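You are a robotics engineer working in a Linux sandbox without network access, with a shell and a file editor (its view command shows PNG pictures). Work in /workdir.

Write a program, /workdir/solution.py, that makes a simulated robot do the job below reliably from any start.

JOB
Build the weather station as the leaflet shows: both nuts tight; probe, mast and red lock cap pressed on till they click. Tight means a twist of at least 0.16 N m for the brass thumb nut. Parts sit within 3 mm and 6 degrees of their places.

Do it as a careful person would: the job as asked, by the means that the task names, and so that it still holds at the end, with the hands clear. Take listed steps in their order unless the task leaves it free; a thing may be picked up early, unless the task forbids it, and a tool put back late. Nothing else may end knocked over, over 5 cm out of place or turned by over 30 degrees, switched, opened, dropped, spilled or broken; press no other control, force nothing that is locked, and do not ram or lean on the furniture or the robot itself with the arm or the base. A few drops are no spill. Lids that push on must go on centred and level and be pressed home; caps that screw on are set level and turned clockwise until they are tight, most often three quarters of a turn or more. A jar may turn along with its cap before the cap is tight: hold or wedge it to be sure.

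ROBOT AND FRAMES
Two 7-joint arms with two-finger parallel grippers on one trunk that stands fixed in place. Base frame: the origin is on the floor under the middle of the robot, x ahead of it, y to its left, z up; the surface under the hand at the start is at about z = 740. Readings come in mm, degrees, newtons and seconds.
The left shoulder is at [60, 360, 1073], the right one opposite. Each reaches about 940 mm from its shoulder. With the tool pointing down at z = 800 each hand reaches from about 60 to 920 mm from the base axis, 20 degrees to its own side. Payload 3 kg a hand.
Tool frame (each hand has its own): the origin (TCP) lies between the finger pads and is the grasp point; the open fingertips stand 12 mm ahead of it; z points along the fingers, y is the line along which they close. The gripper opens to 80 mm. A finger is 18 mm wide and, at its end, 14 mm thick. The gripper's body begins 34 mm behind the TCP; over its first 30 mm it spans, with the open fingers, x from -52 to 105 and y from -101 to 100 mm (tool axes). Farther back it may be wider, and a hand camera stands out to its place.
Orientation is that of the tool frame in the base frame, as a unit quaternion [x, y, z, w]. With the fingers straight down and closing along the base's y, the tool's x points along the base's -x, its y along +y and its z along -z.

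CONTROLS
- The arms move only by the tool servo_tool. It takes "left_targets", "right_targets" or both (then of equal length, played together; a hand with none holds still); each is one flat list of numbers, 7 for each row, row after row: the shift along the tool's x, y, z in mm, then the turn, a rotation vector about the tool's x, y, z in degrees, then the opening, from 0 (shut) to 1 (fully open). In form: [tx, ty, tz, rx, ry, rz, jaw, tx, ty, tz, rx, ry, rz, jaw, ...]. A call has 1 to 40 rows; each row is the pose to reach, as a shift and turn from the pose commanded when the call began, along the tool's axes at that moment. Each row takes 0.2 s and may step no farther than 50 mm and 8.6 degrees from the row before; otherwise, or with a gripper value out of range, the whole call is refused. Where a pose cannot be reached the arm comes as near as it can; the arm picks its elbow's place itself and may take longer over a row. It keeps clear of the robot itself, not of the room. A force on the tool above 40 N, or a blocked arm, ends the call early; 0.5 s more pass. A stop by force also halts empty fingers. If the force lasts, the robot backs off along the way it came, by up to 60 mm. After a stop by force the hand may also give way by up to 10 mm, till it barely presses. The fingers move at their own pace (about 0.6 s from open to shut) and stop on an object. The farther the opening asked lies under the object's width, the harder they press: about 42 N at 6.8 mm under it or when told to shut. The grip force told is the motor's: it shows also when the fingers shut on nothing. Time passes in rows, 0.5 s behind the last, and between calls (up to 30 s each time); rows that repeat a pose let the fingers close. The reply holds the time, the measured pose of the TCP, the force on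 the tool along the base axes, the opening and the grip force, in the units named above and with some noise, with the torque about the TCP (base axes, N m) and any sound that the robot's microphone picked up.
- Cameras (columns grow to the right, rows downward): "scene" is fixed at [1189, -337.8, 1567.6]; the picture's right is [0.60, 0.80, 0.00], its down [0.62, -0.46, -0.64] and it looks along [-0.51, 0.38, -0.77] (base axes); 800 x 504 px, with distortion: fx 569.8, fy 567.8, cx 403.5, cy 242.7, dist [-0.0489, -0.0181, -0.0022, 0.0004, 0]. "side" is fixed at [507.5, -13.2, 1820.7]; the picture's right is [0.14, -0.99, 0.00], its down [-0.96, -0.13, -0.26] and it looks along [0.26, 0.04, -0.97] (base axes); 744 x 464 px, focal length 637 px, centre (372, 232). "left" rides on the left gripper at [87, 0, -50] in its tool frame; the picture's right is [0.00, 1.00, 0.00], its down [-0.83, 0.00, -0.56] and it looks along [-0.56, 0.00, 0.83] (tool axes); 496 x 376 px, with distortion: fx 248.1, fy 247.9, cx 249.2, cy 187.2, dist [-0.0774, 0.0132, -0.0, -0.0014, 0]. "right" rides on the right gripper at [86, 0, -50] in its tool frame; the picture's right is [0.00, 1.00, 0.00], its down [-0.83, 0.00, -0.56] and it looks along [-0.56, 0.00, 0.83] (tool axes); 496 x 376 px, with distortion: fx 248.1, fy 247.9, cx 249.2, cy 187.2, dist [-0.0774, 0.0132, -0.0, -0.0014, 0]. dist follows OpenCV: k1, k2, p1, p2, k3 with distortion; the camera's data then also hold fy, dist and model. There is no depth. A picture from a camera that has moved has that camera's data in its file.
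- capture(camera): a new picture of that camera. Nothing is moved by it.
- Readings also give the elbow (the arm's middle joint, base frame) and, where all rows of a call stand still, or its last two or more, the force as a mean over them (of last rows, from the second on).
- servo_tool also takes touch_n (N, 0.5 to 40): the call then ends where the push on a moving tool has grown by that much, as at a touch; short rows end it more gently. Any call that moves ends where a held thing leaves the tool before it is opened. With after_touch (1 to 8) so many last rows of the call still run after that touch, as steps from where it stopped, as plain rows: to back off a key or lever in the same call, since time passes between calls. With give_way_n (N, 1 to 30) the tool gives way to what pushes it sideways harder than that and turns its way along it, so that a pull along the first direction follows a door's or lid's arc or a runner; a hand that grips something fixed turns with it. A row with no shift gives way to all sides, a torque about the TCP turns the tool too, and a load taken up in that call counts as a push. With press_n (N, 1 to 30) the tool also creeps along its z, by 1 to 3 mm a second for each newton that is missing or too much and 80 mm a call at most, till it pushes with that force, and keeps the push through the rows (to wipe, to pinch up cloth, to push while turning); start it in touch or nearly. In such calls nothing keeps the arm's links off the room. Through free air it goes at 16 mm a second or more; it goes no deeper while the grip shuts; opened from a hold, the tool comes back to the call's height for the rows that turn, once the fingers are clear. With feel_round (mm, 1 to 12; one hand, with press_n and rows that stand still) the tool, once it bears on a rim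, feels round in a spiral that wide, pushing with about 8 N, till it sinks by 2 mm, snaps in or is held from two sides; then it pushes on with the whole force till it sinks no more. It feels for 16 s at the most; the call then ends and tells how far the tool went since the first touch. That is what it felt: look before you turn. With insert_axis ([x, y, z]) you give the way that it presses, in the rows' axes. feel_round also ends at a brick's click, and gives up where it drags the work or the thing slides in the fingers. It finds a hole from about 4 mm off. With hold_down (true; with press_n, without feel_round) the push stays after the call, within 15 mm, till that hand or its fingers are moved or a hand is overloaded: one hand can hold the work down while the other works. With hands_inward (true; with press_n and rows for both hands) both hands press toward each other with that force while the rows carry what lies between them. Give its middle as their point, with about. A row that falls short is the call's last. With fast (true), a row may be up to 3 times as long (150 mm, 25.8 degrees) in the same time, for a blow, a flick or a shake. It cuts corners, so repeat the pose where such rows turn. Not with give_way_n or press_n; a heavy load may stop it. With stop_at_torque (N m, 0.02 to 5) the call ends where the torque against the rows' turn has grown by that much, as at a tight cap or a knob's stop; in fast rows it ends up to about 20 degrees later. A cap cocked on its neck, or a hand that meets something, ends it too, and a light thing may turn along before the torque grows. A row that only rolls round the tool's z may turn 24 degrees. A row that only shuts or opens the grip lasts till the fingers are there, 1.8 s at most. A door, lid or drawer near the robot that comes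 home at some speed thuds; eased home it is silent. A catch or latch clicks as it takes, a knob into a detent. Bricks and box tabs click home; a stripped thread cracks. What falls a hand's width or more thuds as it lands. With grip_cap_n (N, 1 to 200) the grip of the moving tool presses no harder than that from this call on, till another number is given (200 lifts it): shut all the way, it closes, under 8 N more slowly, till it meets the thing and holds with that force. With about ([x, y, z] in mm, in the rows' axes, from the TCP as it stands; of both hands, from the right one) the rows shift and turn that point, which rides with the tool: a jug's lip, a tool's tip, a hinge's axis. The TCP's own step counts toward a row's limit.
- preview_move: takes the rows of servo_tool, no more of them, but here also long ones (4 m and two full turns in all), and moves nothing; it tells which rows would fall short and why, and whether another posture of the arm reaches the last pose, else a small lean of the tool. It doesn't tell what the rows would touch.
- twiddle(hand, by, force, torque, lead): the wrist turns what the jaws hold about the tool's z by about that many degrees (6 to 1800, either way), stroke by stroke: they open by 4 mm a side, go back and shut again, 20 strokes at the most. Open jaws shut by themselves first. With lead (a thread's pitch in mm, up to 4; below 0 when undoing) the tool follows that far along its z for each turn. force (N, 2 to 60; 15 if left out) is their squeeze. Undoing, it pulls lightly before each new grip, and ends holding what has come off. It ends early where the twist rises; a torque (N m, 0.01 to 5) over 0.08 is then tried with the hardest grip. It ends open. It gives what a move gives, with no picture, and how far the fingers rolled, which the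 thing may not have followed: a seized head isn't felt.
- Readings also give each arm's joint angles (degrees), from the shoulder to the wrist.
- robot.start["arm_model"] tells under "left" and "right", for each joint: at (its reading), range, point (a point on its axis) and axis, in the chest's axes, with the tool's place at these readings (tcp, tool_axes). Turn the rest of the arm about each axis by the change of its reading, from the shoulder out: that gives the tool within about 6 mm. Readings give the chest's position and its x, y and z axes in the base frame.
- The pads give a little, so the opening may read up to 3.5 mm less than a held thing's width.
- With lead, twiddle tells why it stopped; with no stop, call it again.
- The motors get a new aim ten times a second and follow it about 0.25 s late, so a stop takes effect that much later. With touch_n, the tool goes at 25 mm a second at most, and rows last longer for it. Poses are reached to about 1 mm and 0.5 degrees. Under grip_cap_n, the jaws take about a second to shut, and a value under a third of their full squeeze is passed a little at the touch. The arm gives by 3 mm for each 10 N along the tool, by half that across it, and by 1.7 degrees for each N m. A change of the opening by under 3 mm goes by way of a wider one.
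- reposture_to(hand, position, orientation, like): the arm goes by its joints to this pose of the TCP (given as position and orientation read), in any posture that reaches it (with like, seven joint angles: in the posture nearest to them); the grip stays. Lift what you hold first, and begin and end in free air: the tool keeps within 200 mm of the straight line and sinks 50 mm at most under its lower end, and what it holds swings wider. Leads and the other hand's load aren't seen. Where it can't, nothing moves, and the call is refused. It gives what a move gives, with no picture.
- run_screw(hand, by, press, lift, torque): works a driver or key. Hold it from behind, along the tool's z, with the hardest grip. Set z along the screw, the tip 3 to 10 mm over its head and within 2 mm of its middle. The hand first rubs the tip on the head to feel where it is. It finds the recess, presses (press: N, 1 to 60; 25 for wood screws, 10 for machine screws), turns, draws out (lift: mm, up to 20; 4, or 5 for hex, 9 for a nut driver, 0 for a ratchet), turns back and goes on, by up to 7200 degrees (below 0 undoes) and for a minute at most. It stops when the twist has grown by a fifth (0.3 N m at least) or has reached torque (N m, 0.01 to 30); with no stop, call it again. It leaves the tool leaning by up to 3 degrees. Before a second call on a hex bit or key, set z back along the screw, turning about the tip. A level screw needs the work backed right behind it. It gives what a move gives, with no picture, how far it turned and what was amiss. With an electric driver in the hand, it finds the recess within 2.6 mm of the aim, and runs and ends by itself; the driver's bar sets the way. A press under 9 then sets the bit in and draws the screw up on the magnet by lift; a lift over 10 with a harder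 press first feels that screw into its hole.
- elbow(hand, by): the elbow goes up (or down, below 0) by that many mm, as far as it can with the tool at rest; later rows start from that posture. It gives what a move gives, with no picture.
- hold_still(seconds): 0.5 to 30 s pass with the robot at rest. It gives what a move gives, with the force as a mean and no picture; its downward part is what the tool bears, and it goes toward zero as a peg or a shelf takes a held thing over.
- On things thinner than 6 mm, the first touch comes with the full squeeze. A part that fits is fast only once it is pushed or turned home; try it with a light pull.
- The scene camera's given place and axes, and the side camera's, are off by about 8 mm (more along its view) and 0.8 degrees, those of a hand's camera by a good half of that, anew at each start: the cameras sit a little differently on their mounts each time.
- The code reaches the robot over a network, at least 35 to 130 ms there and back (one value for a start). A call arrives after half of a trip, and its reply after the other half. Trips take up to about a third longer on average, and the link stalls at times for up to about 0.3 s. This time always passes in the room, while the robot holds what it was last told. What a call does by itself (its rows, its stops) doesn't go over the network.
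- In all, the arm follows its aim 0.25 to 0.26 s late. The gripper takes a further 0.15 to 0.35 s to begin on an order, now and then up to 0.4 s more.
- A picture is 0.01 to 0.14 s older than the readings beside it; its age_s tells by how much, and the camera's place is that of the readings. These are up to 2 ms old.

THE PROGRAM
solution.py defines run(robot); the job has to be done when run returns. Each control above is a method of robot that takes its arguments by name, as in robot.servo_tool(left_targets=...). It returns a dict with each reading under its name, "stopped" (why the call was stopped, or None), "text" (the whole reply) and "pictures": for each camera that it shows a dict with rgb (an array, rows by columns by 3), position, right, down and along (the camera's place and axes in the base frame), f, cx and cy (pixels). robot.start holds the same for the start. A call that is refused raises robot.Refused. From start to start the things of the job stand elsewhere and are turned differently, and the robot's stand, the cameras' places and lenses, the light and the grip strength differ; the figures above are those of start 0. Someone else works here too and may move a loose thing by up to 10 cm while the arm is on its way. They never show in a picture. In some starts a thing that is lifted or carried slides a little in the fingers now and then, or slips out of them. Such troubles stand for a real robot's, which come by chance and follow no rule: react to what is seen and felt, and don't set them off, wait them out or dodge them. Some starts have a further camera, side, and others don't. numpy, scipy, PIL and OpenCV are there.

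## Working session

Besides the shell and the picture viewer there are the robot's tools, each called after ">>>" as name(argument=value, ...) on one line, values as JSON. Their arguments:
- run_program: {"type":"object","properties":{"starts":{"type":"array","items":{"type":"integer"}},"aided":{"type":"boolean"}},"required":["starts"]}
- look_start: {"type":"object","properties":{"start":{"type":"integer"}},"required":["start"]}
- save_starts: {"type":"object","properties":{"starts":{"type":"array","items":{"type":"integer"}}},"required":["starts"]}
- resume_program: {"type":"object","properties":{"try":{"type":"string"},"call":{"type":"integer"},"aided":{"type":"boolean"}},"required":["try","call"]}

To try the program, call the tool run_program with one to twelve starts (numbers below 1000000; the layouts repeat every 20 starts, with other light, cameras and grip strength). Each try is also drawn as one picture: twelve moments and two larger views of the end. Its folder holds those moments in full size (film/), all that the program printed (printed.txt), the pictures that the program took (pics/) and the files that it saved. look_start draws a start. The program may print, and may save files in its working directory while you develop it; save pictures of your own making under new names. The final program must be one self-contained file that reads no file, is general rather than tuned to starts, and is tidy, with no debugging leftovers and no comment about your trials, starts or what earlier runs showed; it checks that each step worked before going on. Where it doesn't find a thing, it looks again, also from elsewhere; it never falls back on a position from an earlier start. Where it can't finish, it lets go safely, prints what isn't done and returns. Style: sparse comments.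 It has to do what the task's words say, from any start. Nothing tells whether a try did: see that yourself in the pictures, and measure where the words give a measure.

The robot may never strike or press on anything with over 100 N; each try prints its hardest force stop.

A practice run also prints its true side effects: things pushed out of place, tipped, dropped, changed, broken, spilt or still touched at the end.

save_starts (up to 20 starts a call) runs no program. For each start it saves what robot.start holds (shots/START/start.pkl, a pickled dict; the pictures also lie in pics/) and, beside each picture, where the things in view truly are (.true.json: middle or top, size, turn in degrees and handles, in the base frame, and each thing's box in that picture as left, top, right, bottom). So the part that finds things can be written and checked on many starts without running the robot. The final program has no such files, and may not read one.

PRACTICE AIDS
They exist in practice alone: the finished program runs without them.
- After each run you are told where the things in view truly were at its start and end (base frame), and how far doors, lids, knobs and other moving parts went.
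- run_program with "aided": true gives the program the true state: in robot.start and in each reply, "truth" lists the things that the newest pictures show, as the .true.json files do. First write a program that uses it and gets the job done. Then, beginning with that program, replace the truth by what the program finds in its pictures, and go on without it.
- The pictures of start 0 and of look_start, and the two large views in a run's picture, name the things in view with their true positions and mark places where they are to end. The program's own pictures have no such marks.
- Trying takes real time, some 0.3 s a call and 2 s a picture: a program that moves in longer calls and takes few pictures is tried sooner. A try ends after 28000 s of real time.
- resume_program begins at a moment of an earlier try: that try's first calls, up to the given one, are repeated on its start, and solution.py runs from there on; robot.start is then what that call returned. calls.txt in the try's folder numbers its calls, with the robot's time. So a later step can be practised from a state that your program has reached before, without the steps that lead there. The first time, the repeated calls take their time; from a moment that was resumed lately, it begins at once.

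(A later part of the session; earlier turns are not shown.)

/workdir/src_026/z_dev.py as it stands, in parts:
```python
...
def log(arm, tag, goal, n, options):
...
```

```bash
cd /workdir && sed -n 64,78p runs/026_start45/log.txt | cut -c1-190; echo; sed -n 556,752p runs/026_start45/log.txt | grep -v "^  pic\|^$\|    try" | sed 's/ q[-0-9,]*//' | cut -c1-190
```

```text
carry [-36   0   0] left [-42.  -0. 117.] 0
  85.4 r 20  [591.1 -339.6 1019.3] e[1.1 0.4 -0.7] r0.3 F[0.3 0.5 0.4] Mz0.00 op79.8 el-358 q-17,1,19,126,0,54,2
  89.3 l 15  [788.8 70.4 922.2] e[-0.7 -1.7 1.6] r0.2 F[0.3 0.5 1.0] Mz0.01 op26.1 el271 q12,57,19,54,-17,71,29
  pic 11 left drift 0.42
track foot 1 [(0.66), (0.66)] [-0.23  0.04  0.  ] -0.23
  92.7 l 3 touch=8 [790.3 72.9 865.8] e[0.7 0.3 0.6] r0.3 F[0.1 1.2 0.4] Mz-0.01 op26.1 el276 q10,62,21,55,-20,67,29
  94.3 l 3  [790.1 72.4 865.9] e[0.5 -0.2 0.7] r0.2 F[0.5 -2.1 0.1] Mz0.02 op6.0 el276 q10,62,21,55,-20,66,29
  95.5 l 3  [788.6 74.0 869.6] e[-1.0 1.4 -5.6] r1.1 F[0.2 -0.3 -11.1] Mz0.01 op6.2 el274 q10,61,21,55,-21,67,29
  97.3 l 5  [752.4 72.8 874.1] e[-1.2 0.2 -1.1] r0.8 F[1.1 0.0 -11.5] Mz-0.03 op6.5 el291 q8,52,22,72,-20,60,32
  99.1 l 6  [754.1 76.9 869.0] e[0.5 4.3 3.8] r0.3 F[-3.5 7.2 -2.5] Mz-0.02 op6.2 el293 q7,52,22,73,-20,59,32
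  101.1 l 3  [754.5 76.9 869.3] e[0.9 4.3 4.1] r0.2 F[0.2 -0.1 -0.4] Mz0.01 op25.9 el293 q7,52,22,73,-20,59,32
  103.0 l 6  [752.8 73.9 919.5] e[-0.8 1.3 -0.7] r0.2 F[-0.8 0.0 0.1] Mz0.05 op25.9 el293 q7,48,22,72,-19,63,32
  pic 12 left drift 0.21
track foot 1 [(0.12), (0.47)] [6.39 3.83 0.  ] 5.48


=== plan mast [ 846.29 -159.09  760.63] 0
direct right lean 12 lift 4.49 yaw 120 -60 release 0 cost 16.53
  733.6 l 15  [588.9 339.7 1020.6] e[-1.1 -0.3 0.6] r0.3 F[0.1 -0.3 -0.1] Mz0.00 op29.9 el357
  737.4 r 15  [846.7 -160.6 850.3] e[1.7 -0.8 0.3] r0.5 F[-0.2 0.2 0.3] Mz0.00 op33.0 el-315
track mast 1 [(0.56), (0.56)] [0.   0.04 0.  ] 0.00
  740.3 r 3 touch=8 [844.5 -158.4 805.9] e[0.1 1.1 1.1] r0.5 F[-0.1 -0.1 1.1] Mz-0.01 op33.0 el-309
  741.3 r 2  [844.5 -160.2 804.1] e[-0.3 0.4 0.0] r0.5 F[-0.4 0.0 -0.2] Mz0.00 op33.0 el-313
  742.3 r 2  [844.5 -160.1 804.2] e[-0.7 0.2 -0.6] r0.5 F[-0.4 -0.1 -0.4] Mz-0.03 op33.0 el-313
  743.9 r 3  [844.6 -160.1 805.5] e[-0.6 0.2 0.7] r0.5 F[-0.8 0.6 2.1] Mz0.00 op17.1 el-313
hold [ 7.47  0.   44.29] planned [ 7.76  0.   43.68]
  745.3 r 4  [844.1 -160.2 835.2] e[-1.1 0.1 0.4] r0.5 F[0.0 0.4 0.2] Mz0.04 op17.1 el-316
  751.2 r 24  [757.2 37.9 951.8] e[1.2 0.8 -0.6] r0.6 F[-0.4 0.6 -0.4] Mz-0.01 op17.1 el-249
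check_hold [(0.47), (0.27), (0.35)] [-0.73 -0.26 -1.03] [-0.  0. -0.]
track foot 10 [(0.54), (0.53)] [-0.86  0.42  0.  ] 0.00
  753.8 r 3  [755.4 36.5 932.7] e[1.4 -0.6 0.2] r0.6 F[-0.6 0.4 -0.8] Mz0.04 op17.1 el-248
  754.8 r 2  [753.7 37.7 934.0] e[0.4 -0.1 1.5] r0.6 F[1.0 -0.1 -0.2] Mz0.01 op17.1 el-248
  755.8 r 2  [753.6 37.6 933.8] e[-0.4 -0.0 1.3] r0.6 F[0.2 0.5 -0.1] Mz0.03 op17.1 el-248
  756.8 r 2  [754.6 37.0 933.5] e[-0.2 -0.5 1.0] r0.6 F[0.0 0.3 0.4] Mz0.00 op17.1 el-250
height 14.30 off [-0.07 -0.18] False
  758.0 r 3 touch=4 [754.7 36.9 929.8] e[-0.1 -0.6 12.1] r0.6 F[-0.6 0.3 -0.5] Mz0.01 op17.1 el-248 #3: TOUCH
height 10.60 off [ 0.03 -0.28] False
  775.2 r 5 press=20 feel_=3 [753.4 38.9 927.5] e[-1.4 1.4 -2.3] r1.4 F[0.9 -2.6 8.2] Mz0.02 op17.1 el-245 went: [-1.3, 2.1, -2.2]
height 8.30 off [-0.85  1.52] False
height 8.30 off [-0.85  1.52] False
  776.3 r 2 touch=4 [752.6 39.8 927.7] e[-0.8 0.9 9.0] r1.1 F[-0.1 0.1 1.2] Mz-0.03 op17.1 el-244 #2: TOUCH
height 8.50 off [-1.87  2.59] False
  793.5 r 5 press=20 feel_=3 [754.6 38.3 926.1] e[1.2 -0.6 -1.4] r0.6 F[-1.0 2.6 8.5] Mz-0.03 op17.1 el-244 went: [2.1, -1.4, -1.2]
height 6.90 off [0.3  1.37] False
height 6.90 off [0.3  1.37] False
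  794.6 r 2 touch=4 [754.9 36.0 926.3] e[0.3 -2.3 7.6] r1.0 F[-0.1 -0.4 0.7] Mz-0.01 op17.1 el-247 #2: TOUCH
height 7.10 off [ 0.54 -0.98] False
  814.0 r 5 press=20 feel_=3 [751.9 35.6 889.7] e[-2.7 -2.7 -36.4] r5.2 F[-0.7 -1.9 1.6] Mz0.00 op16.9 el-238 went: [-2.7, -0.3, -36.6] #5: SANK
height -29.60 off [-5.98 -3.11] False
height -29.60 off [-5.98 -3.11] False
  816.2 r 8 touch=20 [752.2 35.8 889.4] e[0.3 0.2 10.4] r0.5 F[-4.8 -3.5 17.3] Mz-0.13 op16.9 el-235
  817.0 r 1  [752.9 35.4 889.7] e[0.7 -0.4 0.3] r0.1 F[-0.6 1.5 0.8] Mz-0.03 op16.9 el-236
  819.5 r 9 touch=28 [753.2 35.5 889.2] e[1.0 -0.3 13.1] r0.4 F[-6.9 -3.2 18.9] Mz-0.12 op16.9 el-233
  820.3 r 1  [754.2 35.7 889.4] e[1.0 0.2 0.2] r0.1 F[-0.8 0.0 2.9] Mz-0.02 op16.9 el-234
  821.7 r 4 touch=3 [753.9 35.5 894.3] e[0.7 0.0 -0.9] r0.0 F[-0.7 -0.5 -0.1] Mz0.01 op16.9 el-238
  824.3 r 10 touch=8 [753.5 35.9 944.8] e[0.3 0.4 -0.4] r0.0 F[0.2 0.2 -0.7] Mz-0.02 op16.9 el-236
  825.8 r 4  [755.8 37.9 950.3] e[1.2 0.5 -0.9] r0.2 F[0.0 -0.1 0.4] Mz0.04 op16.9 el-240
check_hold [(0.1), (0.08), (0.08)] [-0.85  0.4  -1.23] [ 0.  0. -0.]
track foot 10 [(0.54), (0.54)] [ 0.26 -0.26  0.  ] -0.17
  828.3 r 3  [754.1 37.1 932.0] e[-0.2 0.1 -0.6] r0.2 F[0.2 -0.7 0.3] Mz-0.06 op16.9 el-243
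  829.3 r 2  [754.6 37.4 932.0] e[-0.2 0.4 -0.6] r0.2 F[-0.3 -0.1 0.3] Mz0.02 op16.9 el-243
height 12.80 off [-0.35  0.27] False
  830.5 r 3 touch=4 [754.7 37.2 918.7] e[-0.1 0.2 -0.6] r0.2 F[-0.3 0.1 -0.1] Mz0.01 op16.9 el-242
height -0.50 off [-0.25  0.07] False
height -0.50 off [-0.25  0.07] False
height -0.50 off [-0.25  0.07] False
  832.7 r 8 touch=20 [754.2 36.5 908.3] e[-0.6 -0.5 -0.4] r0.2 F[-0.2 -0.1 0.3] Mz0.02 op16.9 el-243
  833.6 r 1  [754.1 36.6 907.3] e[-0.1 0.1 -1.0] r0.0 F[-0.1 0.0 -0.1] Mz0.00 op16.9 el-241
  836.1 r 9 touch=28 [753.7 35.8 894.2] e[-0.5 -0.7 -0.8] r0.0 F[-0.3 -0.2 0.4] Mz-0.01 op16.9 el-242
  836.9 r 1  [753.9 35.8 893.1] e[0.2 0.0 -1.1] r0.0 F[-0.7 -0.7 0.5] Mz-0.02 op16.9 el-244
  838.4 r 4 touch=3 [754.0 36.4 900.2] e[0.3 0.6 0.0] r0.0 F[0.6 -0.1 0.2] Mz-0.02 op16.9 el-239
  840.8 r 9 touch=8 [753.0 35.6 943.6] e[-0.7 -0.2 -0.6] r0.0 F[0.0 0.4 -0.6] Mz0.01 op16.9 el-247
  844.7 r 15  [762.2 -25.1 1007.2] e[0.5 0.6 -0.5] r0.2 F[-0.6 -0.2 -0.1] Mz0.02 op16.9 el-292
  848.5 r 14  [717.4 25.9 1016.4] e[0.8 1.2 -0.7] r0.3 F[-0.2 -0.8 0.1] Mz-0.04 op16.9 el-237
track foot 10 [(0.5), (0.5)] [0.51 0.08 0.  ] -0.01
track foot 10 [(0.5), (0.5)] [0.51 0.08 0.  ] -0.01
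  881.2 r 10  [756.7 38.1 951.4] e[1.4 0.8 0.2] r0.3 F[0.6 0.1 -0.9] Mz-0.03 op16.9 el-248
check_hold [(0.11), (0.04), (0.04)] [-1.32  0.04 -1.91] [ 0. -0. -0.]
track foot 10 [(0.54), (0.54)] [-0.58  0.17  0.  ] 0.05
  883.9 r 3  [754.5 36.9 932.6] e[0.4 -0.2 0.5] r0.3 F[-0.3 -0.5 -0.3] Mz0.02 op16.9 el-248
height 13.40 off [-0.31 -0.36] False
  885.1 r 3 touch=4 [753.9 37.1 918.2] e[-0.2 0.0 -0.0] r0.3 F[0.8 -0.1 -0.6] Mz0.02 op16.9 el-246
height -1.00 off [-0.96 -0.27] False
height -1.00 off [-0.96 -0.27] False
height -1.00 off [-0.96 -0.27] False
  887.3 r 8 touch=20 [754.0 36.9 907.2] e[-0.1 -0.2 -0.4] r0.3 F[0.7 -0.8 0.6] Mz-0.03 op16.9 el-246
  888.1 r 1  [753.9 36.9 907.1] e[-0.1 0.0 -0.1] r0.0 F[0.3 0.5 0.0] Mz0.00 op16.9 el-246
  890.5 r 9 touch=28 [754.4 36.9 893.9] e[0.4 0.0 0.0] r0.0 F[0.4 -0.4 0.0] Mz0.01 op16.9 el-244
  891.4 r 1  [754.4 36.9 893.9] e[0.0 0.0 0.0] r0.0 F[0.2 -0.3 0.4] Mz0.02 op16.9 el-244
  892.8 r 4 touch=3 [753.7 36.1 900.0] e[-0.7 -0.8 0.1] r0.0 F[-0.5 -1.1 0.2] Mz-0.02 op16.9 el-246
  895.2 r 9 touch=8 [753.7 36.8 944.3] e[-0.7 -0.1 0.2] r0.0 F[-0.5 0.4 -0.7] Mz0.01 op16.9 el-250
  896.7 r 4  [755.0 37.9 951.6] e[0.3 0.5 0.4] r0.3 F[0.0 -0.1 -0.1] Mz0.02 op16.9 el-244
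check_hold [(0.14), (0.07), (0.04)] [0.63 0.53 0.91] [ 0. -0.  0.]
track foot 10 [(0.53), (0.53)] [ 0.35 -0.09  0.  ] 0.10
  899.3 r 3  [755.3 36.3 932.1] e[0.4 -0.7 0.1] r0.2 F[1.0 0.3 0.5] Mz0.02 op16.9 el-246
  900.3 r 2  [754.7 37.2 931.8] e[-0.1 -0.7 -0.2] r0.2 F[0.3 0.0 0.9] Mz-0.01 op16.9 el-246
height 12.60 off [-0.51 -0.09] False
  901.5 r 3 touch=4 [755.0 38.2 918.1] e[0.2 0.3 -0.8] r0.2 F[-0.1 -0.6 0.0] Mz0.03 op16.9 el-243
height -1.10 off [-0.21  0.91] False
height -1.10 off [-0.21  0.91] False
height -1.10 off [-0.21  0.91] False
  903.7 r 8 touch=20 [754.7 37.6 907.8] e[-0.1 -0.3 -0.4] r0.2 F[0.3 0.5 -1.5] Mz0.00 op16.9 el-245
  904.5 r 1  [754.7 37.6 907.7] e[0.0 0.0 -0.1] r0.0 F[-0.7 1.1 -0.2] Mz0.02 op16.9 el-245
  907.0 r 9 touch=28 [754.9 37.4 894.3] e[0.2 -0.2 -0.2] r0.1 F[-0.6 -0.2 -1.3] Mz0.00 op16.9 el-246
  907.8 r 1  [754.8 37.3 893.9] e[-0.1 -0.1 -0.4] r0.1 F[0.3 -0.3 -1.3] Mz-0.02 op16.9 el-246
  909.2 r 4 touch=3 [754.3 36.7 899.6] e[-0.6 -0.7 -0.7] r0.1 F[-0.1 -0.3 -1.4] Mz-0.01 op16.9 el-245
  911.6 r 9 touch=8 [753.9 36.4 943.9] e[-1.0 -1.0 -1.0] r0.1 F[-0.6 0.0 0.3] Mz-0.04 op16.9 el-247
TROUBLE the mast does not go on
  912.8 r 3  [753.8 36.5 944.1] e[-1.1 -0.9 -0.8] r0.1 F[0.3 0.8 -0.5] Mz0.00 op16.9 el-248
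  917.4 r 18  [843.0 -158.5 828.4] e[-1.1 1.6 -0.9] r0.2 F[0.3 0.7 -0.5] Mz0.00 op16.9 el-313
check_hold [(0.12), (0.06), (0.11)] [0.33 0.47 0.48] [ 0.  0. -0.]
  918.8 r 2  [845.0 -160.4 820.2] e[0.5 0.2 0.5] r0.2 F[0.6 -0.3 0.2] Mz0.03 op16.9 el-311
  919.8 r 2  [844.4 -160.9 819.9] e[0.7 -0.5 0.2] r0.2 F[-0.5 0.1 0.0] Mz0.00 op16.9 el-314
  920.8 r 2  [843.9 -160.5 820.3] e[0.4 -0.8 0.6] r0.2 F[-0.5 -0.2 -0.6] Mz0.00 op16.9 el-312
  922.4 r 5 touch=3 [844.1 -160.8 803.2] e[0.3 -1.2 0.2] r0.2 F[0.6 0.1 0.5] Mz0.01 op16.9 el-311
  924.0 r 3  [844.1 -160.8 803.2] e[0.3 -1.2 0.2] r0.2 F[0.4 0.2 1.3] Mz-0.02 op24.7 el-311
  925.0 r 2  [843.8 -159.7 848.6] e[-0.0 -0.1 0.6] r0.2 F[0.0 0.3 0.1] Mz-0.01 op24.7 el-313
  928.0 r 7  [807.2 -174.1 879.8] e[1.1 -0.4 1.5] r0.2 F[0.4 -0.1 0.5] Mz-0.04 op79.8 el-312
  932.3 r 16  [802.8 -83.4 900.4] e[-0.3 -0.3 0.6] r0.3 F[-0.3 0.2 0.4] Mz0.00 op79.8 el-237
track foot 10 [(0.63), (0.6)] [0.43 0.37 0.  ] -0.23
track hub 1 [(0.63), (0.62)] [-0.11 -0.01  0.  ] 0.00
track cup 1 [(0.36), (0.37)] [-0.14 -0.66  0.  ] 0.00
track bearing 1 [(0.39), (0.38)] [-0.11 -0.36  0.  ] 0.00
track cup 1 [(0.39), (0.4)] [-0.16  0.24  0.  ] 0.00
    starts 35 [(0.17, [843.0, -291.0, 758.0]), (0.17, [843.0, -291.0, 758.0]), (0.16, [947.0, -302.0, 763.0]), (0.16, [947.0, -311.0, 763.0]), (0.16, [941.0, -298.0, 752.0])]
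search mast [ 846.33 -159.81  748.63] 0.28 [ 837.12 -165.37  774.07]
  949.9 r 17  [831.4 -172.6 899.4] e[-0.8 0.0 -0.4] r0.2 F[1.1 0.2 -0.1] Mz0.00 op79.8 el-326
  952.3 r 9  [840.1 -192.9 859.3] e[1.1 0.8 -0.4] r0.2 F[0.5 -0.1 0.5] Mz0.03 op79.8 el-340
  956.1 r 14  [835.3 -165.9 847.3] e[-0.4 -0.6 0.2] r0.3 F[-1.2 0.3 0.1] Mz-0.02 op79.8 el-293
  960.0 r 14  [830.9 -156.6 846.7] e[-1.0 -1.4 0.4] r0.2 F[0.6 -0.3 -0.8] Mz0.01 op79.8 el-261
    starts 55 [(0.13, [835.0, -167.0, 775.0]), (0.12, [840.0, -175.0, 761.0]), (0.12, [841.0, -176.0, 761.0]), (0.12, [838.0, -168.0, 758.0]), (0.12, [839.0, -167.0, 758.0])]
close mast 0.33 [ 837.72 -165.53  773.55] [0.75 0.42 0.51]
=== plan mast [ 815.18 -178.05  758.22] 59
direct right lean 66 lift 0.00 yaw -180 -120 release 0 cost 37.93
  988.0 r 15  [838.4 -163.9 826.8] e[-0.9 0.8 -0.2] r0.3 F[-0.6 0.3 -0.3] Mz-0.01 op34.3 el-306
track mast 1 [(0.41), (0.4)] [-1.03 -0.98  0.  ] 0.49
  990.9 r 3 touch=8 [838.4 -166.1 782.1] e[-0.2 -0.2 -0.1] r0.2 F[0.0 0.6 -0.2] Mz0.00 op34.3 el-305
  992.5 r 3  [838.4 -166.2 782.1] e[-0.2 -0.3 -0.1] r0.3 F[0.3 1.1 1.4] Mz-0.02 op16.9 el-303
hold [30.01 -0.   20.54] planned [30.15 -0.   20.42]
  993.9 r 4  [838.0 -166.5 811.2] e[-0.6 -0.6 -1.0] r0.4 F[0.8 0.0 -1.4] Mz0.01 op16.9 el-309
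  999.8 r 23  [759.8 24.3 956.7] e[1.5 -1.1 0.6] r0.4 F[-0.4 0.1 -0.4] Mz-0.02 op16.9 el-136
  1000.9 r 0 like=[ 65.  52. -41.  85. -48.  32. 101.] [758.5 25.8 956.2] e[0.2 0.4 0.1] r0.2 F[0.0 0.6 -1.5] Mz-0.03 op16.9 el-126
  1002.3 r 4  [752.1 41.0 943.4] e[0.5 -0.5 0.1] r0.2 F[-0.1 0.5 0.1] Mz-0.02 op16.9 el-108
check_hold [(0.45), (0.39), (0.35)] [-0.61 -0.06 -0.94] [0. 0. 0.]
track foot 10 [(0.44), (0.41)] [0.08 0.09 0.  ] 0.00
  1004.6 r 3  [752.2 40.9 923.0] e[0.3 -0.9 -0.2] r0.2 F[0.4 0.4 -0.4] Mz0.02 op16.9 el-101
height 12.70 off [-0.08 -0.45] False
  1005.7 r 3 touch=4 [751.7 41.2 920.6] e[-0.2 -0.6 10.5] r0.2 F[0.1 0.9 -0.7] Mz0.02 op16.9 el-106 #3: TOUCH
height 10.30 off [-0.58 -0.15] False
  1008.1 r 5 press=20 feel_=3 [751.7 42.1 911.6] e[-0.2 0.3 -9.1] r0.3 F[-0.3 0.8 0.1] Mz-0.01 op16.9 el-105 went: [-0.2, 0.6, -0.7] heard: snap #5: SANK
height 1.30 off [-0.61  0.57] True
height 1.30 off [-0.61  0.57] True
height 1.30 off [-0.61  0.57] True
  1009.7 r 3  [751.7 42.1 911.5] e[0.0 0.0 -0.1] r0.0 F[0.3 0.0 0.1] Mz0.01 op25.0 el-105
  1011.3 r 5  [751.7 40.9 961.9] e[0.0 -1.2 0.3] r0.0 F[0.8 0.3 0.0] Mz0.01 op25.0 el-112
track foot 11 [(0.38), (0.38)] [-0.11  0.5   0.  ] -0.08
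placed mast 0.58 [-0.19 -0.03  0.25] 0.60 -0.00
DONE mast
=== plan bearing [765.46 -94.69 754.63] 0
```

```bash
cd /workdir && for s in 42 43 44 48 50; do grep -A13 -m1 "^carry" runs/026_start$s/log.txt | grep -v pic | sed 's/ q[-0-9,]*//' | cut -c1-150; done
```

```text
carry [-30   0   0] left [-42.  -0. 117.] 0
  78.5 r 20  [590.8 -342.6 1020.8] e[0.8 -2.6 0.8] r0.3 F[0.1 0.4 -0.3] Mz-0.05 op79.9 el-358
  82.4 l 15  [786.6 83.7 917.7] e[1.9 1.6 -2.8] r0.2 F[-1.4 -0.4 0.0] Mz0.00 op25.7 el278
track foot 1 [(0.65), (0.65)] [ 0.39 -0.56  0.  ] 0.12
  85.5 l 3 touch=8 [786.0 81.4 866.0] e[1.3 0.2 -0.0] r0.1 F[0.2 -0.3 -0.5] Mz-0.01 op25.7 el282
  87.1 l 3  [785.9 82.2 865.9] e[1.2 1.0 -0.1] r0.1 F[-1.0 3.5 1.7] Mz0.02 op6.3 el282
  88.4 l 3  [784.1 81.1 871.3] e[-0.6 -0.1 -4.7] r0.8 F[0.0 -0.9 -12.4] Mz-0.03 op6.3 el283
  89.9 l 4  [753.8 82.2 875.6] e[-0.9 1.0 -0.4] r0.4 F[-0.1 -1.0 -10.8] Mz-0.05 op6.3 el292
  91.7 l 6  [754.0 80.8 867.0] e[-0.7 -0.4 1.0] r0.2 F[0.5 0.1 -12.3] Mz0.00 op6.3 el289
  93.2 l 3  [754.1 80.4 867.5] e[-0.6 -0.8 1.5] r0.1 F[0.0 -0.4 0.4] Mz0.04 op25.8 el289
  95.0 l 6  [754.0 81.0 923.2] e[-0.7 -0.2 2.2] r0.2 F[0.0 -0.4 -0.1] Mz-0.03 op25.8 el291
track foot 1 [(0.61), (0.61)] [1.1  1.75 0.  ] 0.41
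carry [-30   0   0] left [-42.  -0. 117.] 0
  74.3 r 20  [589.9 -340.1 1020.0] e[-0.1 -0.1 0.0] r0.3 F[0.4 -0.3 -0.5] Mz0.01 op80.2 el-360
  78.1 l 15  [784.4 90.8 920.5] e[0.7 -0.2 -0.6] r0.2 F[-0.5 0.2 -0.2] Mz-0.04 op26.2 el291
track foot 1 [(0.59), (0.59)] [0.14 0.08 0.  ] 0.17
  81.3 l 3 touch=8 [783.6 90.3 867.0] e[0.4 -0.9 0.6] r0.2 F[-0.7 -0.6 0.3] Mz0.03 op26.2 el293
  82.9 l 3  [783.5 91.4 866.9] e[0.3 0.2 0.5] r0.1 F[-1.3 3.1 0.9] Mz-0.05 op5.6 el294
  84.0 l 3  [783.2 91.5 872.0] e[-0.0 0.3 -4.4] r0.7 F[-0.1 -0.5 -12.2] Mz0.03 op5.7 el296
  85.4 l 4  [754.0 90.9 876.2] e[0.8 -0.3 -0.2] r0.5 F[0.1 0.3 -10.8] Mz0.01 op5.7 el300
  87.2 l 6  [753.8 92.5 867.4] e[0.6 1.3 1.0] r0.4 F[0.8 1.1 -8.7] Mz0.02 op5.7 el304
  89.2 l 3  [753.5 91.1 867.0] e[0.3 -0.1 0.6] r0.1 F[-0.2 0.1 0.6] Mz-0.01 op26.1 el306
  90.9 l 6  [753.4 91.2 921.5] e[0.2 0.0 0.1] r0.1 F[0.7 0.0 -0.2] Mz0.01 op26.1 el304
track foot 1 [(0.58), (0.58)] [1.   1.89 0.  ] 0.24
carry [-30   0   0] left [-42.  -0. 117.] 0
  135.2 r 17  [590.0 -338.9 1019.8] e[0.0 1.1 -0.2] r0.2 F[0.3 0.1 0.6] Mz-0.01 op80.1 el-355
  139.0 l 15  [783.5 82.1 918.7] e[-1.2 0.5 -2.0] r0.1 F[-0.9 0.2 -0.2] Mz-0.03 op26.4 el272
track foot 1 [(0.65), (0.65)] [0.27 0.26 0.  ] -0.02
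  142.2 l 3 touch=8 [785.6 83.4 866.6] e[0.3 1.7 0.3] r0.1 F[0.6 0.1 0.4] Mz0.02 op26.4 el273
  143.8 l 3  [785.4 82.4 866.6] e[0.1 0.7 0.3] r0.0 F[0.5 -3.1 -0.2] Mz0.01 op5.9 el270
  145.0 l 3  [784.9 83.5 872.0] e[-0.4 1.8 -4.3] r0.9 F[0.1 -0.6 -11.3] Mz0.01 op6.5 el269
  147.1 l 4  [757.2 82.9 876.8] e[1.9 1.2 0.5] r0.2 F[0.5 -0.8 -11.3] Mz0.01 op6.4 el277
  148.9 l 6  [757.3 83.8 869.6] e[2.0 2.1 3.3] r0.1 F[-0.8 3.6 -6.7] Mz-0.05 op6.0 el277
  151.7 l 3  [757.3 83.9 869.6] e[2.0 2.2 3.3] r0.1 F[-1.0 0.6 0.2] Mz-0.02 op26.2 el277
  153.4 l 6  [757.5 82.0 922.4] e[2.2 0.3 1.1] r0.1 F[0.7 0.9 -0.2] Mz0.01 op26.2 el281
track foot 1 [(0.6), (0.6)] [-0.19  3.14  0.  ] -1.71
carry [-30   0   0] left [-42.  -0. 117.] 0
  74.4 r 20  [589.8 -339.1 1019.9] e[-0.2 0.9 -0.1] r0.2 F[-0.8 0.0 0.5] Mz-0.03 op79.9 el-358
  78.1 l 14  [789.4 95.4 922.0] e[1.4 -0.3 1.4] r0.2 F[0.3 -0.7 -0.8] Mz-0.01 op26.5 el288
track foot 1 [(0.65), (0.65)] [-0.25  0.07  0.  ] 0.07
  81.3 l 3 touch=8 [787.1 95.4 865.3] e[-0.1 -0.4 0.2] r0.1 F[0.4 -0.3 0.8] Mz0.00 op26.5 el283
  83.0 l 3  [787.2 96.1 865.3] e[-0.0 0.3 0.2] r0.1 F[-0.3 1.0 0.0] Mz0.01 op5.8 el283
  84.2 l 3  [787.3 95.7 869.4] e[0.1 -0.1 -5.7] r0.9 F[0.0 -1.0 -12.2] Mz-0.03 op5.8 el283
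  85.7 l 4  [757.1 96.2 874.7] e[-0.1 0.4 -0.4] r0.3 F[-0.7 -0.7 -11.2] Mz0.00 op5.8 el298
  87.5 l 6  [756.8 96.6 865.7] e[-0.4 0.8 0.6] r0.3 F[-0.1 1.7 -8.8] Mz0.02 op5.8 el299
  89.0 l 3  [757.1 96.2 864.7] e[-0.1 0.4 -0.4] r0.3 F[0.0 0.4 -0.2] Mz0.02 op25.8 el297
  90.8 l 6  [756.9 95.3 920.4] e[-0.3 -0.5 0.3] r0.3 F[1.3 0.5 0.2] Mz-0.01 op25.8 el302
track foot 1 [(0.6), (0.6)] [0.62 1.29 0.  ] -0.21
carry [-30   0   0] left [-42.  -0. 117.] 0
  73.6 r 20  [589.9 -340.5 1020.5] e[-0.1 -0.5 0.5] r0.3 F[0.2 -0.1 -0.2] Mz0.02 op80.3 el-356
  77.2 l 14  [784.7 103.6 921.1] e[0.5 -0.8 1.1] r0.2 F[0.1 0.0 -0.2] Mz0.02 op25.7 el300
track foot 1 [(0.66), (0.66)] [-0.21 -0.52  0.  ] -0.14
  80.4 l 3 touch=8 [783.9 103.6 864.1] e[0.1 -0.7 -0.3] r0.3 F[-0.2 0.4 -0.5] Mz0.04 op25.7 el303
  82.0 l 3  [783.9 104.1 864.1] e[0.1 -0.2 -0.3] r0.2 F[-1.1 0.9 -0.1] Mz0.01 op6.1 el305
  83.1 l 3  [783.6 105.3 868.8] e[-0.2 1.0 -5.6] r1.1 F[0.6 0.0 -12.8] Mz-0.03 op6.1 el298
  84.5 l 4  [754.1 104.6 873.6] e[0.3 0.3 -0.8] r0.6 F[-0.3 -0.2 -12.1] Mz-0.02 op6.1 el314
  86.2 l 6  [753.5 104.9 865.0] e[-0.3 0.6 0.6] r0.3 F[0.6 1.6 -8.1] Mz0.01 op6.1 el317
  87.8 l 3  [753.9 104.0 864.1] e[0.1 -0.3 -0.3] r0.3 F[-0.2 0.0 -0.2] Mz-0.01 op25.8 el318
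  89.5 l 6  [753.8 104.4 919.3] e[0.0 0.1 -0.1] r0.3 F[0.3 0.7 -0.1] Mz0.02 op25.8 el318
track foot 1 [(0.64), (0.64)] [-0.21  2.14  0.  ] -0.81
```

```bash
cd /workdir && sed -n 556,602p runs/026_start45/log.txt | grep "pic" ; cat dev/ov.py
```

```text
  pic 44 right drift 0.63
  pic 45 right drift 0.58
  pic 46 right drift 0.76
# ov.py scale run:n ... : overlays
exec(open('/workdir/dev/h.py').read())
sc=float(sys.argv[1]); ims=[]
for a in sys.argv[2:]:
    run,n=a.split(':')[:2]; v,s=state(run,int(n)); mode=a.split(':')[2] if a.count(':')>1 else 'b'
    ps=s['built']+s['held']+(s['loose'] if 'l' in mode else [])
    if 'n' in mode: ims.append(cv2.resize((255*(v.raw[...,::-1]/255.)**0.7).astype(np.uint8),None,fx=sc,fy=sc,interpolation=cv2.INTER_CUBIC)); continue
    ims.append(draw(v,ps,ps+s['holders'],sc,25,full='f' in mode,gamma=0.75))
sheet(ims)
```

```bash
cd /workdir/dev && python3 ov.py 3 026_start45:45 026_start45:46
```

```text
(no output)
```

View /tmp/a.png

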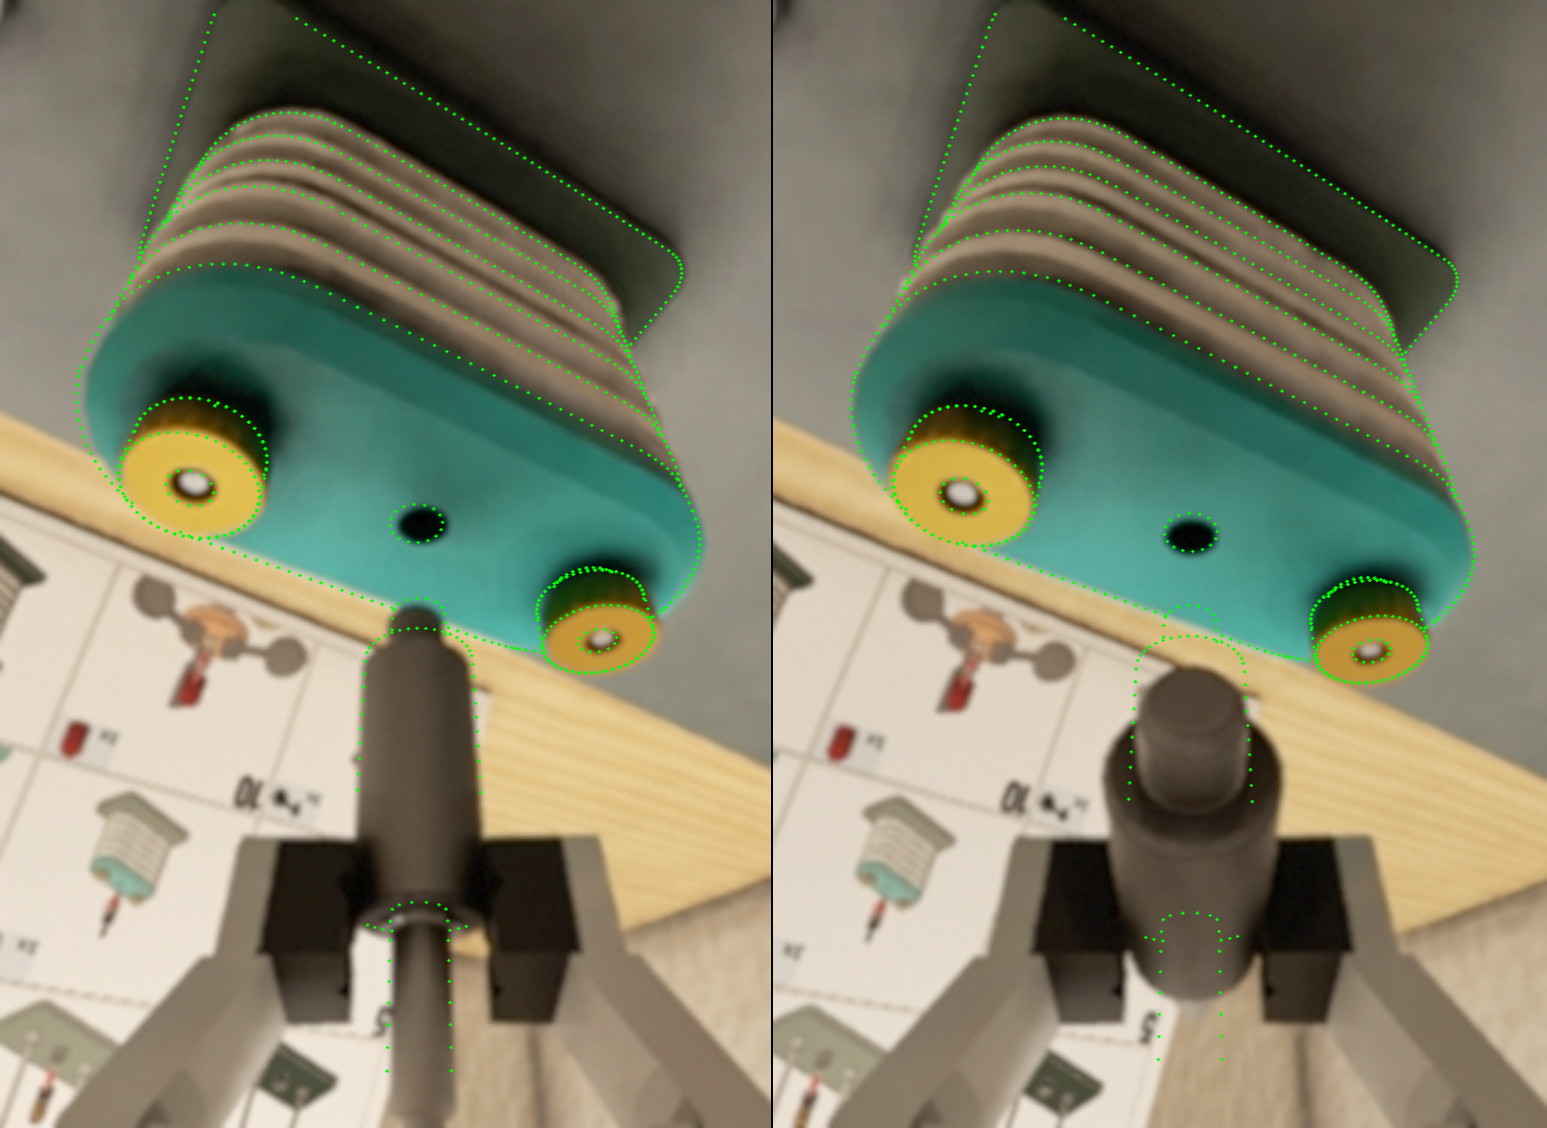

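```bash
cd /workdir && cat > dev/feel.py <<'EOF'
import glob,re,collections
st=collections.defaultdict(list)
for f in sorted(glob.glob('/workdir/runs/0[12]*/log.txt')):
    if int(f.split('/')[-2][:3])<15: continue
    kind=None; seq=[]; ch=None
    def flush():
        global seq
        if seq: st[kind].append((f.split('/')[-2],ch,seq))
        seq=[]
    for l in open(f):
        if l.startswith('=== plan'): flush(); kind=l.split()[2]
        if l.startswith('check_hold'): flush(); ch=re.findall(r'\[[^\]]*\]',l)[1]
        if l.startswith('height'):
            h=float(l.split()[1])
            if not seq or seq[-1]!=h: seq.append(h)
        if 'feel_=' in l and seq: seq.append('S' if 'SANK' in l else 'x')
    flush()
for k,v in st.items():
    n=len(v); nf=sum(any(isinstance(x,str) for x in s) for _,_,s in v); bad=[x for x in v if 'x' in x[2] or x[2].count('S')>2]
    print(k,n,'with feel',nf,'bad',len(bad))
    for b in bad[:14]: print('    ',b[0],b[1],b[2][1:])
EOF
python3 dev/feel.py
```

```text
probe 46 with feel 43 bad 0
plate 189 with feel 77 bad 14
     021_start0 [-0.51  0.08 -0.02] [41.7, 'x', -7.4]
     021_start10 [-0.19  0.18  0.07] [44.2, 'x', -5.2]
     021_start11 [ 0.22 -0.2  -0.35] [43.4, 'x', -6.8]
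     021_start15 [-0.16 -0.02 -0.11] [30.8, 'x', -5.7]
     021_start15 [ 0.2  -0.07 -0.26] [16.6, 'x', 0.4]
     021_start5 [ 0.1   0.1  -0.13] [30.8, 'x', -6.9]
     023_start10 [-0.01 -0.27 -0.01] [31.4, 'x', -5.7]
     023_start2 [-0.02 -0.   -0.03] [43.1, 'x', -5.6]
     024_start6 [0.09 0.16 0.14] [31.3, 'x', -6.6]
     024_start7 [-0.08  0.14 -0.13] [59.6, 'x', -6.7]
     024_start7 [-0.11 -0.04 -0.17] [43.0, 'x', -2.4]
     025_start11 [-0.09  0.01 -0.11] [30.3, 'x', -7.9]
     025_start9 [ 0.16 -0.02  0.22] [41.8, 'x', -8.2]
     026_start43 [0.01 0.03 0.01] [31.6, 'x', -5.4]
roof 38 with feel 23 bad 2
     024_start0 [ 0.   -0.1   0.01] [11.8, 'x', -0.4]
     024_start3 [ 0.03 -0.04  0.05] [12.0, 'x', -0.2]
nut 75 with feel 16 bad 7
     021_start0 [-1.44  0.08  1.28] [3.6, 'x', -1.1]
     021_start11 [-1.27 -0.14  0.68] [3.5, 'x', -1.7]
     024_start0 [ 0.47  0.03 -0.47] [4.3, 'x', 0.5]
     024_start7 [ 0.08 -0.04  0.12] [4.3, 'x', -2.0]
     025_start11 [-0.03 -0.02 -0.04] [4.0, 'x', -1.6]
     025_start9 [ 0.2  -0.59  0.28] [4.0, 'x', -0.9]
     026_start43 [0.14 0.53 0.22] [4.2, 'x', -0.0]
mast 43 with feel 18 bad 3
     019_start6 [-0.62  0.17 -1.04] [0.5, 'x', -0.0]
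     021_start0 [-0.71 -0.28 -0.63] [131.5, 'x', 51.9, -1.1]
     026_start45 [-0.73 -0.26 -1.03] [10.6, 'x', 8.3, 8.5, 'x', 6.9, 7.1, 'S', -29.6]
bearing 36 with feel 23 bad 7
     021_start10 [-4.18  0.   -1.25] [28.4, 'S', 18.5, 18.6, 'S', 3.0, 'x', 3.5, 3.9, 'S', 3.0]
     021_start10 [1.98 0.   1.96] [30.9, 'S', 24.1, 'x', 17.1, 16.7, 'x', 14.4, 14.1, 'S', 8.8]
     021_start19 [-0.53 -0.11  1.96] [21.3, 'S', 2.5, 'S', 2.0, 2.1, 'S', 1.8, 'S', 2.6]
     021_start19 [-0.69 -0.15  1.86] [21.7, 'S', 2.0, 1.9, 'S', 2.0, 1.9, 'S', 2.3, 2.1, 'S', 2.3]
     021_start19 [-0.85 -0.14  1.81] [20.8, 'S', 2.4, 2.1, 'S', 1.9, 'x', 1.5, 'S', 1.9]
     021_start19 [-0.79 -0.07  1.58] [1.9, 'S', 2.2, 1.9, 'S', 1.8, 'S', 1.8, 1.5]
     026_start45 [-0.38  0.08 -0.58] [2.0, 'x', -0.5]
hub 30 with feel 8 bad 3
     024_start3 [-0.15 -0.22 -0.24] [11.9, 'x', 0.6]
     025_start9 [-0.27 -0.12 -0.39] [12.5, 'x', 0.3]
     026_start45 [-0.47  0.13 -0.76] [6.2, 'x', -0.1]
cup 84 with feel 28 bad 14
     021_start15 [0.26 0.21 6.31] [3.1, 'x', -8.1]
     021_start19 [-0.76 -0.06  0.3 ] [10.1, 'x', 0.2]
     021_start5 [1.02 0.05 1.17] [11.8, 'x', 11.1, 11.5, 'x', 11.6, 12.1, 'x', 10.9, 11.3, 'S', -0.4]
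     023_start10 [-0.31 -0.   -0.34] [10.1, 'x', 0.1]
     023_start2 [-0.58 -0.27 -0.56] [9.7, 'x', -0.5]
     023_start2 [ 0.09 -0.23 -0.38] [7.6, 'x', -1.5]
     023_start30 [-0.66  0.07 -0.76] [10.4, 'x', -0.9]
     023_start30 [-0.83  0.39 -0.96] [10.1, 'x', -0.8]
     023_start30 [ 0.01 -0.   -0.56] [7.5, 'x', -2.2]
     024_start11 [-0.39  0.17 -0.4 ] [10.2, 'x', -0.8]
     025_start7 [ 0.57 -0.15  0.46] [8.6, 'x', 7.5, 8.0, 'x', 6.9, 7.5, 'x', 6.5, 7.0, 'x', 6.2]
     025_start7 [-0.18 -0.1  -0.29] [8.3, 'x', -0.7]
     026_start45 [-0.62 -0.36 -0.71] [10.6, 'x', 0.0]
     026_start50 [-0.05  0.06 -0.06] [9.7, 'x', 8.9, 9.7, 'x', 8.6, 9.1, 'S', -1.6]
cap 25 with feel 21 bad 3
     023_start0 [-0.5  -0.27 -0.59] [2.3, 'x', 2.0, 1.5]
     023_start22 [-0.26  0.07 -0.36] [2.0, 'x', 1.7, 0.9]
     026_start42 [-0.54 -0.02 -0.76] [6.8, 'x', 1.8, 1.0]
```

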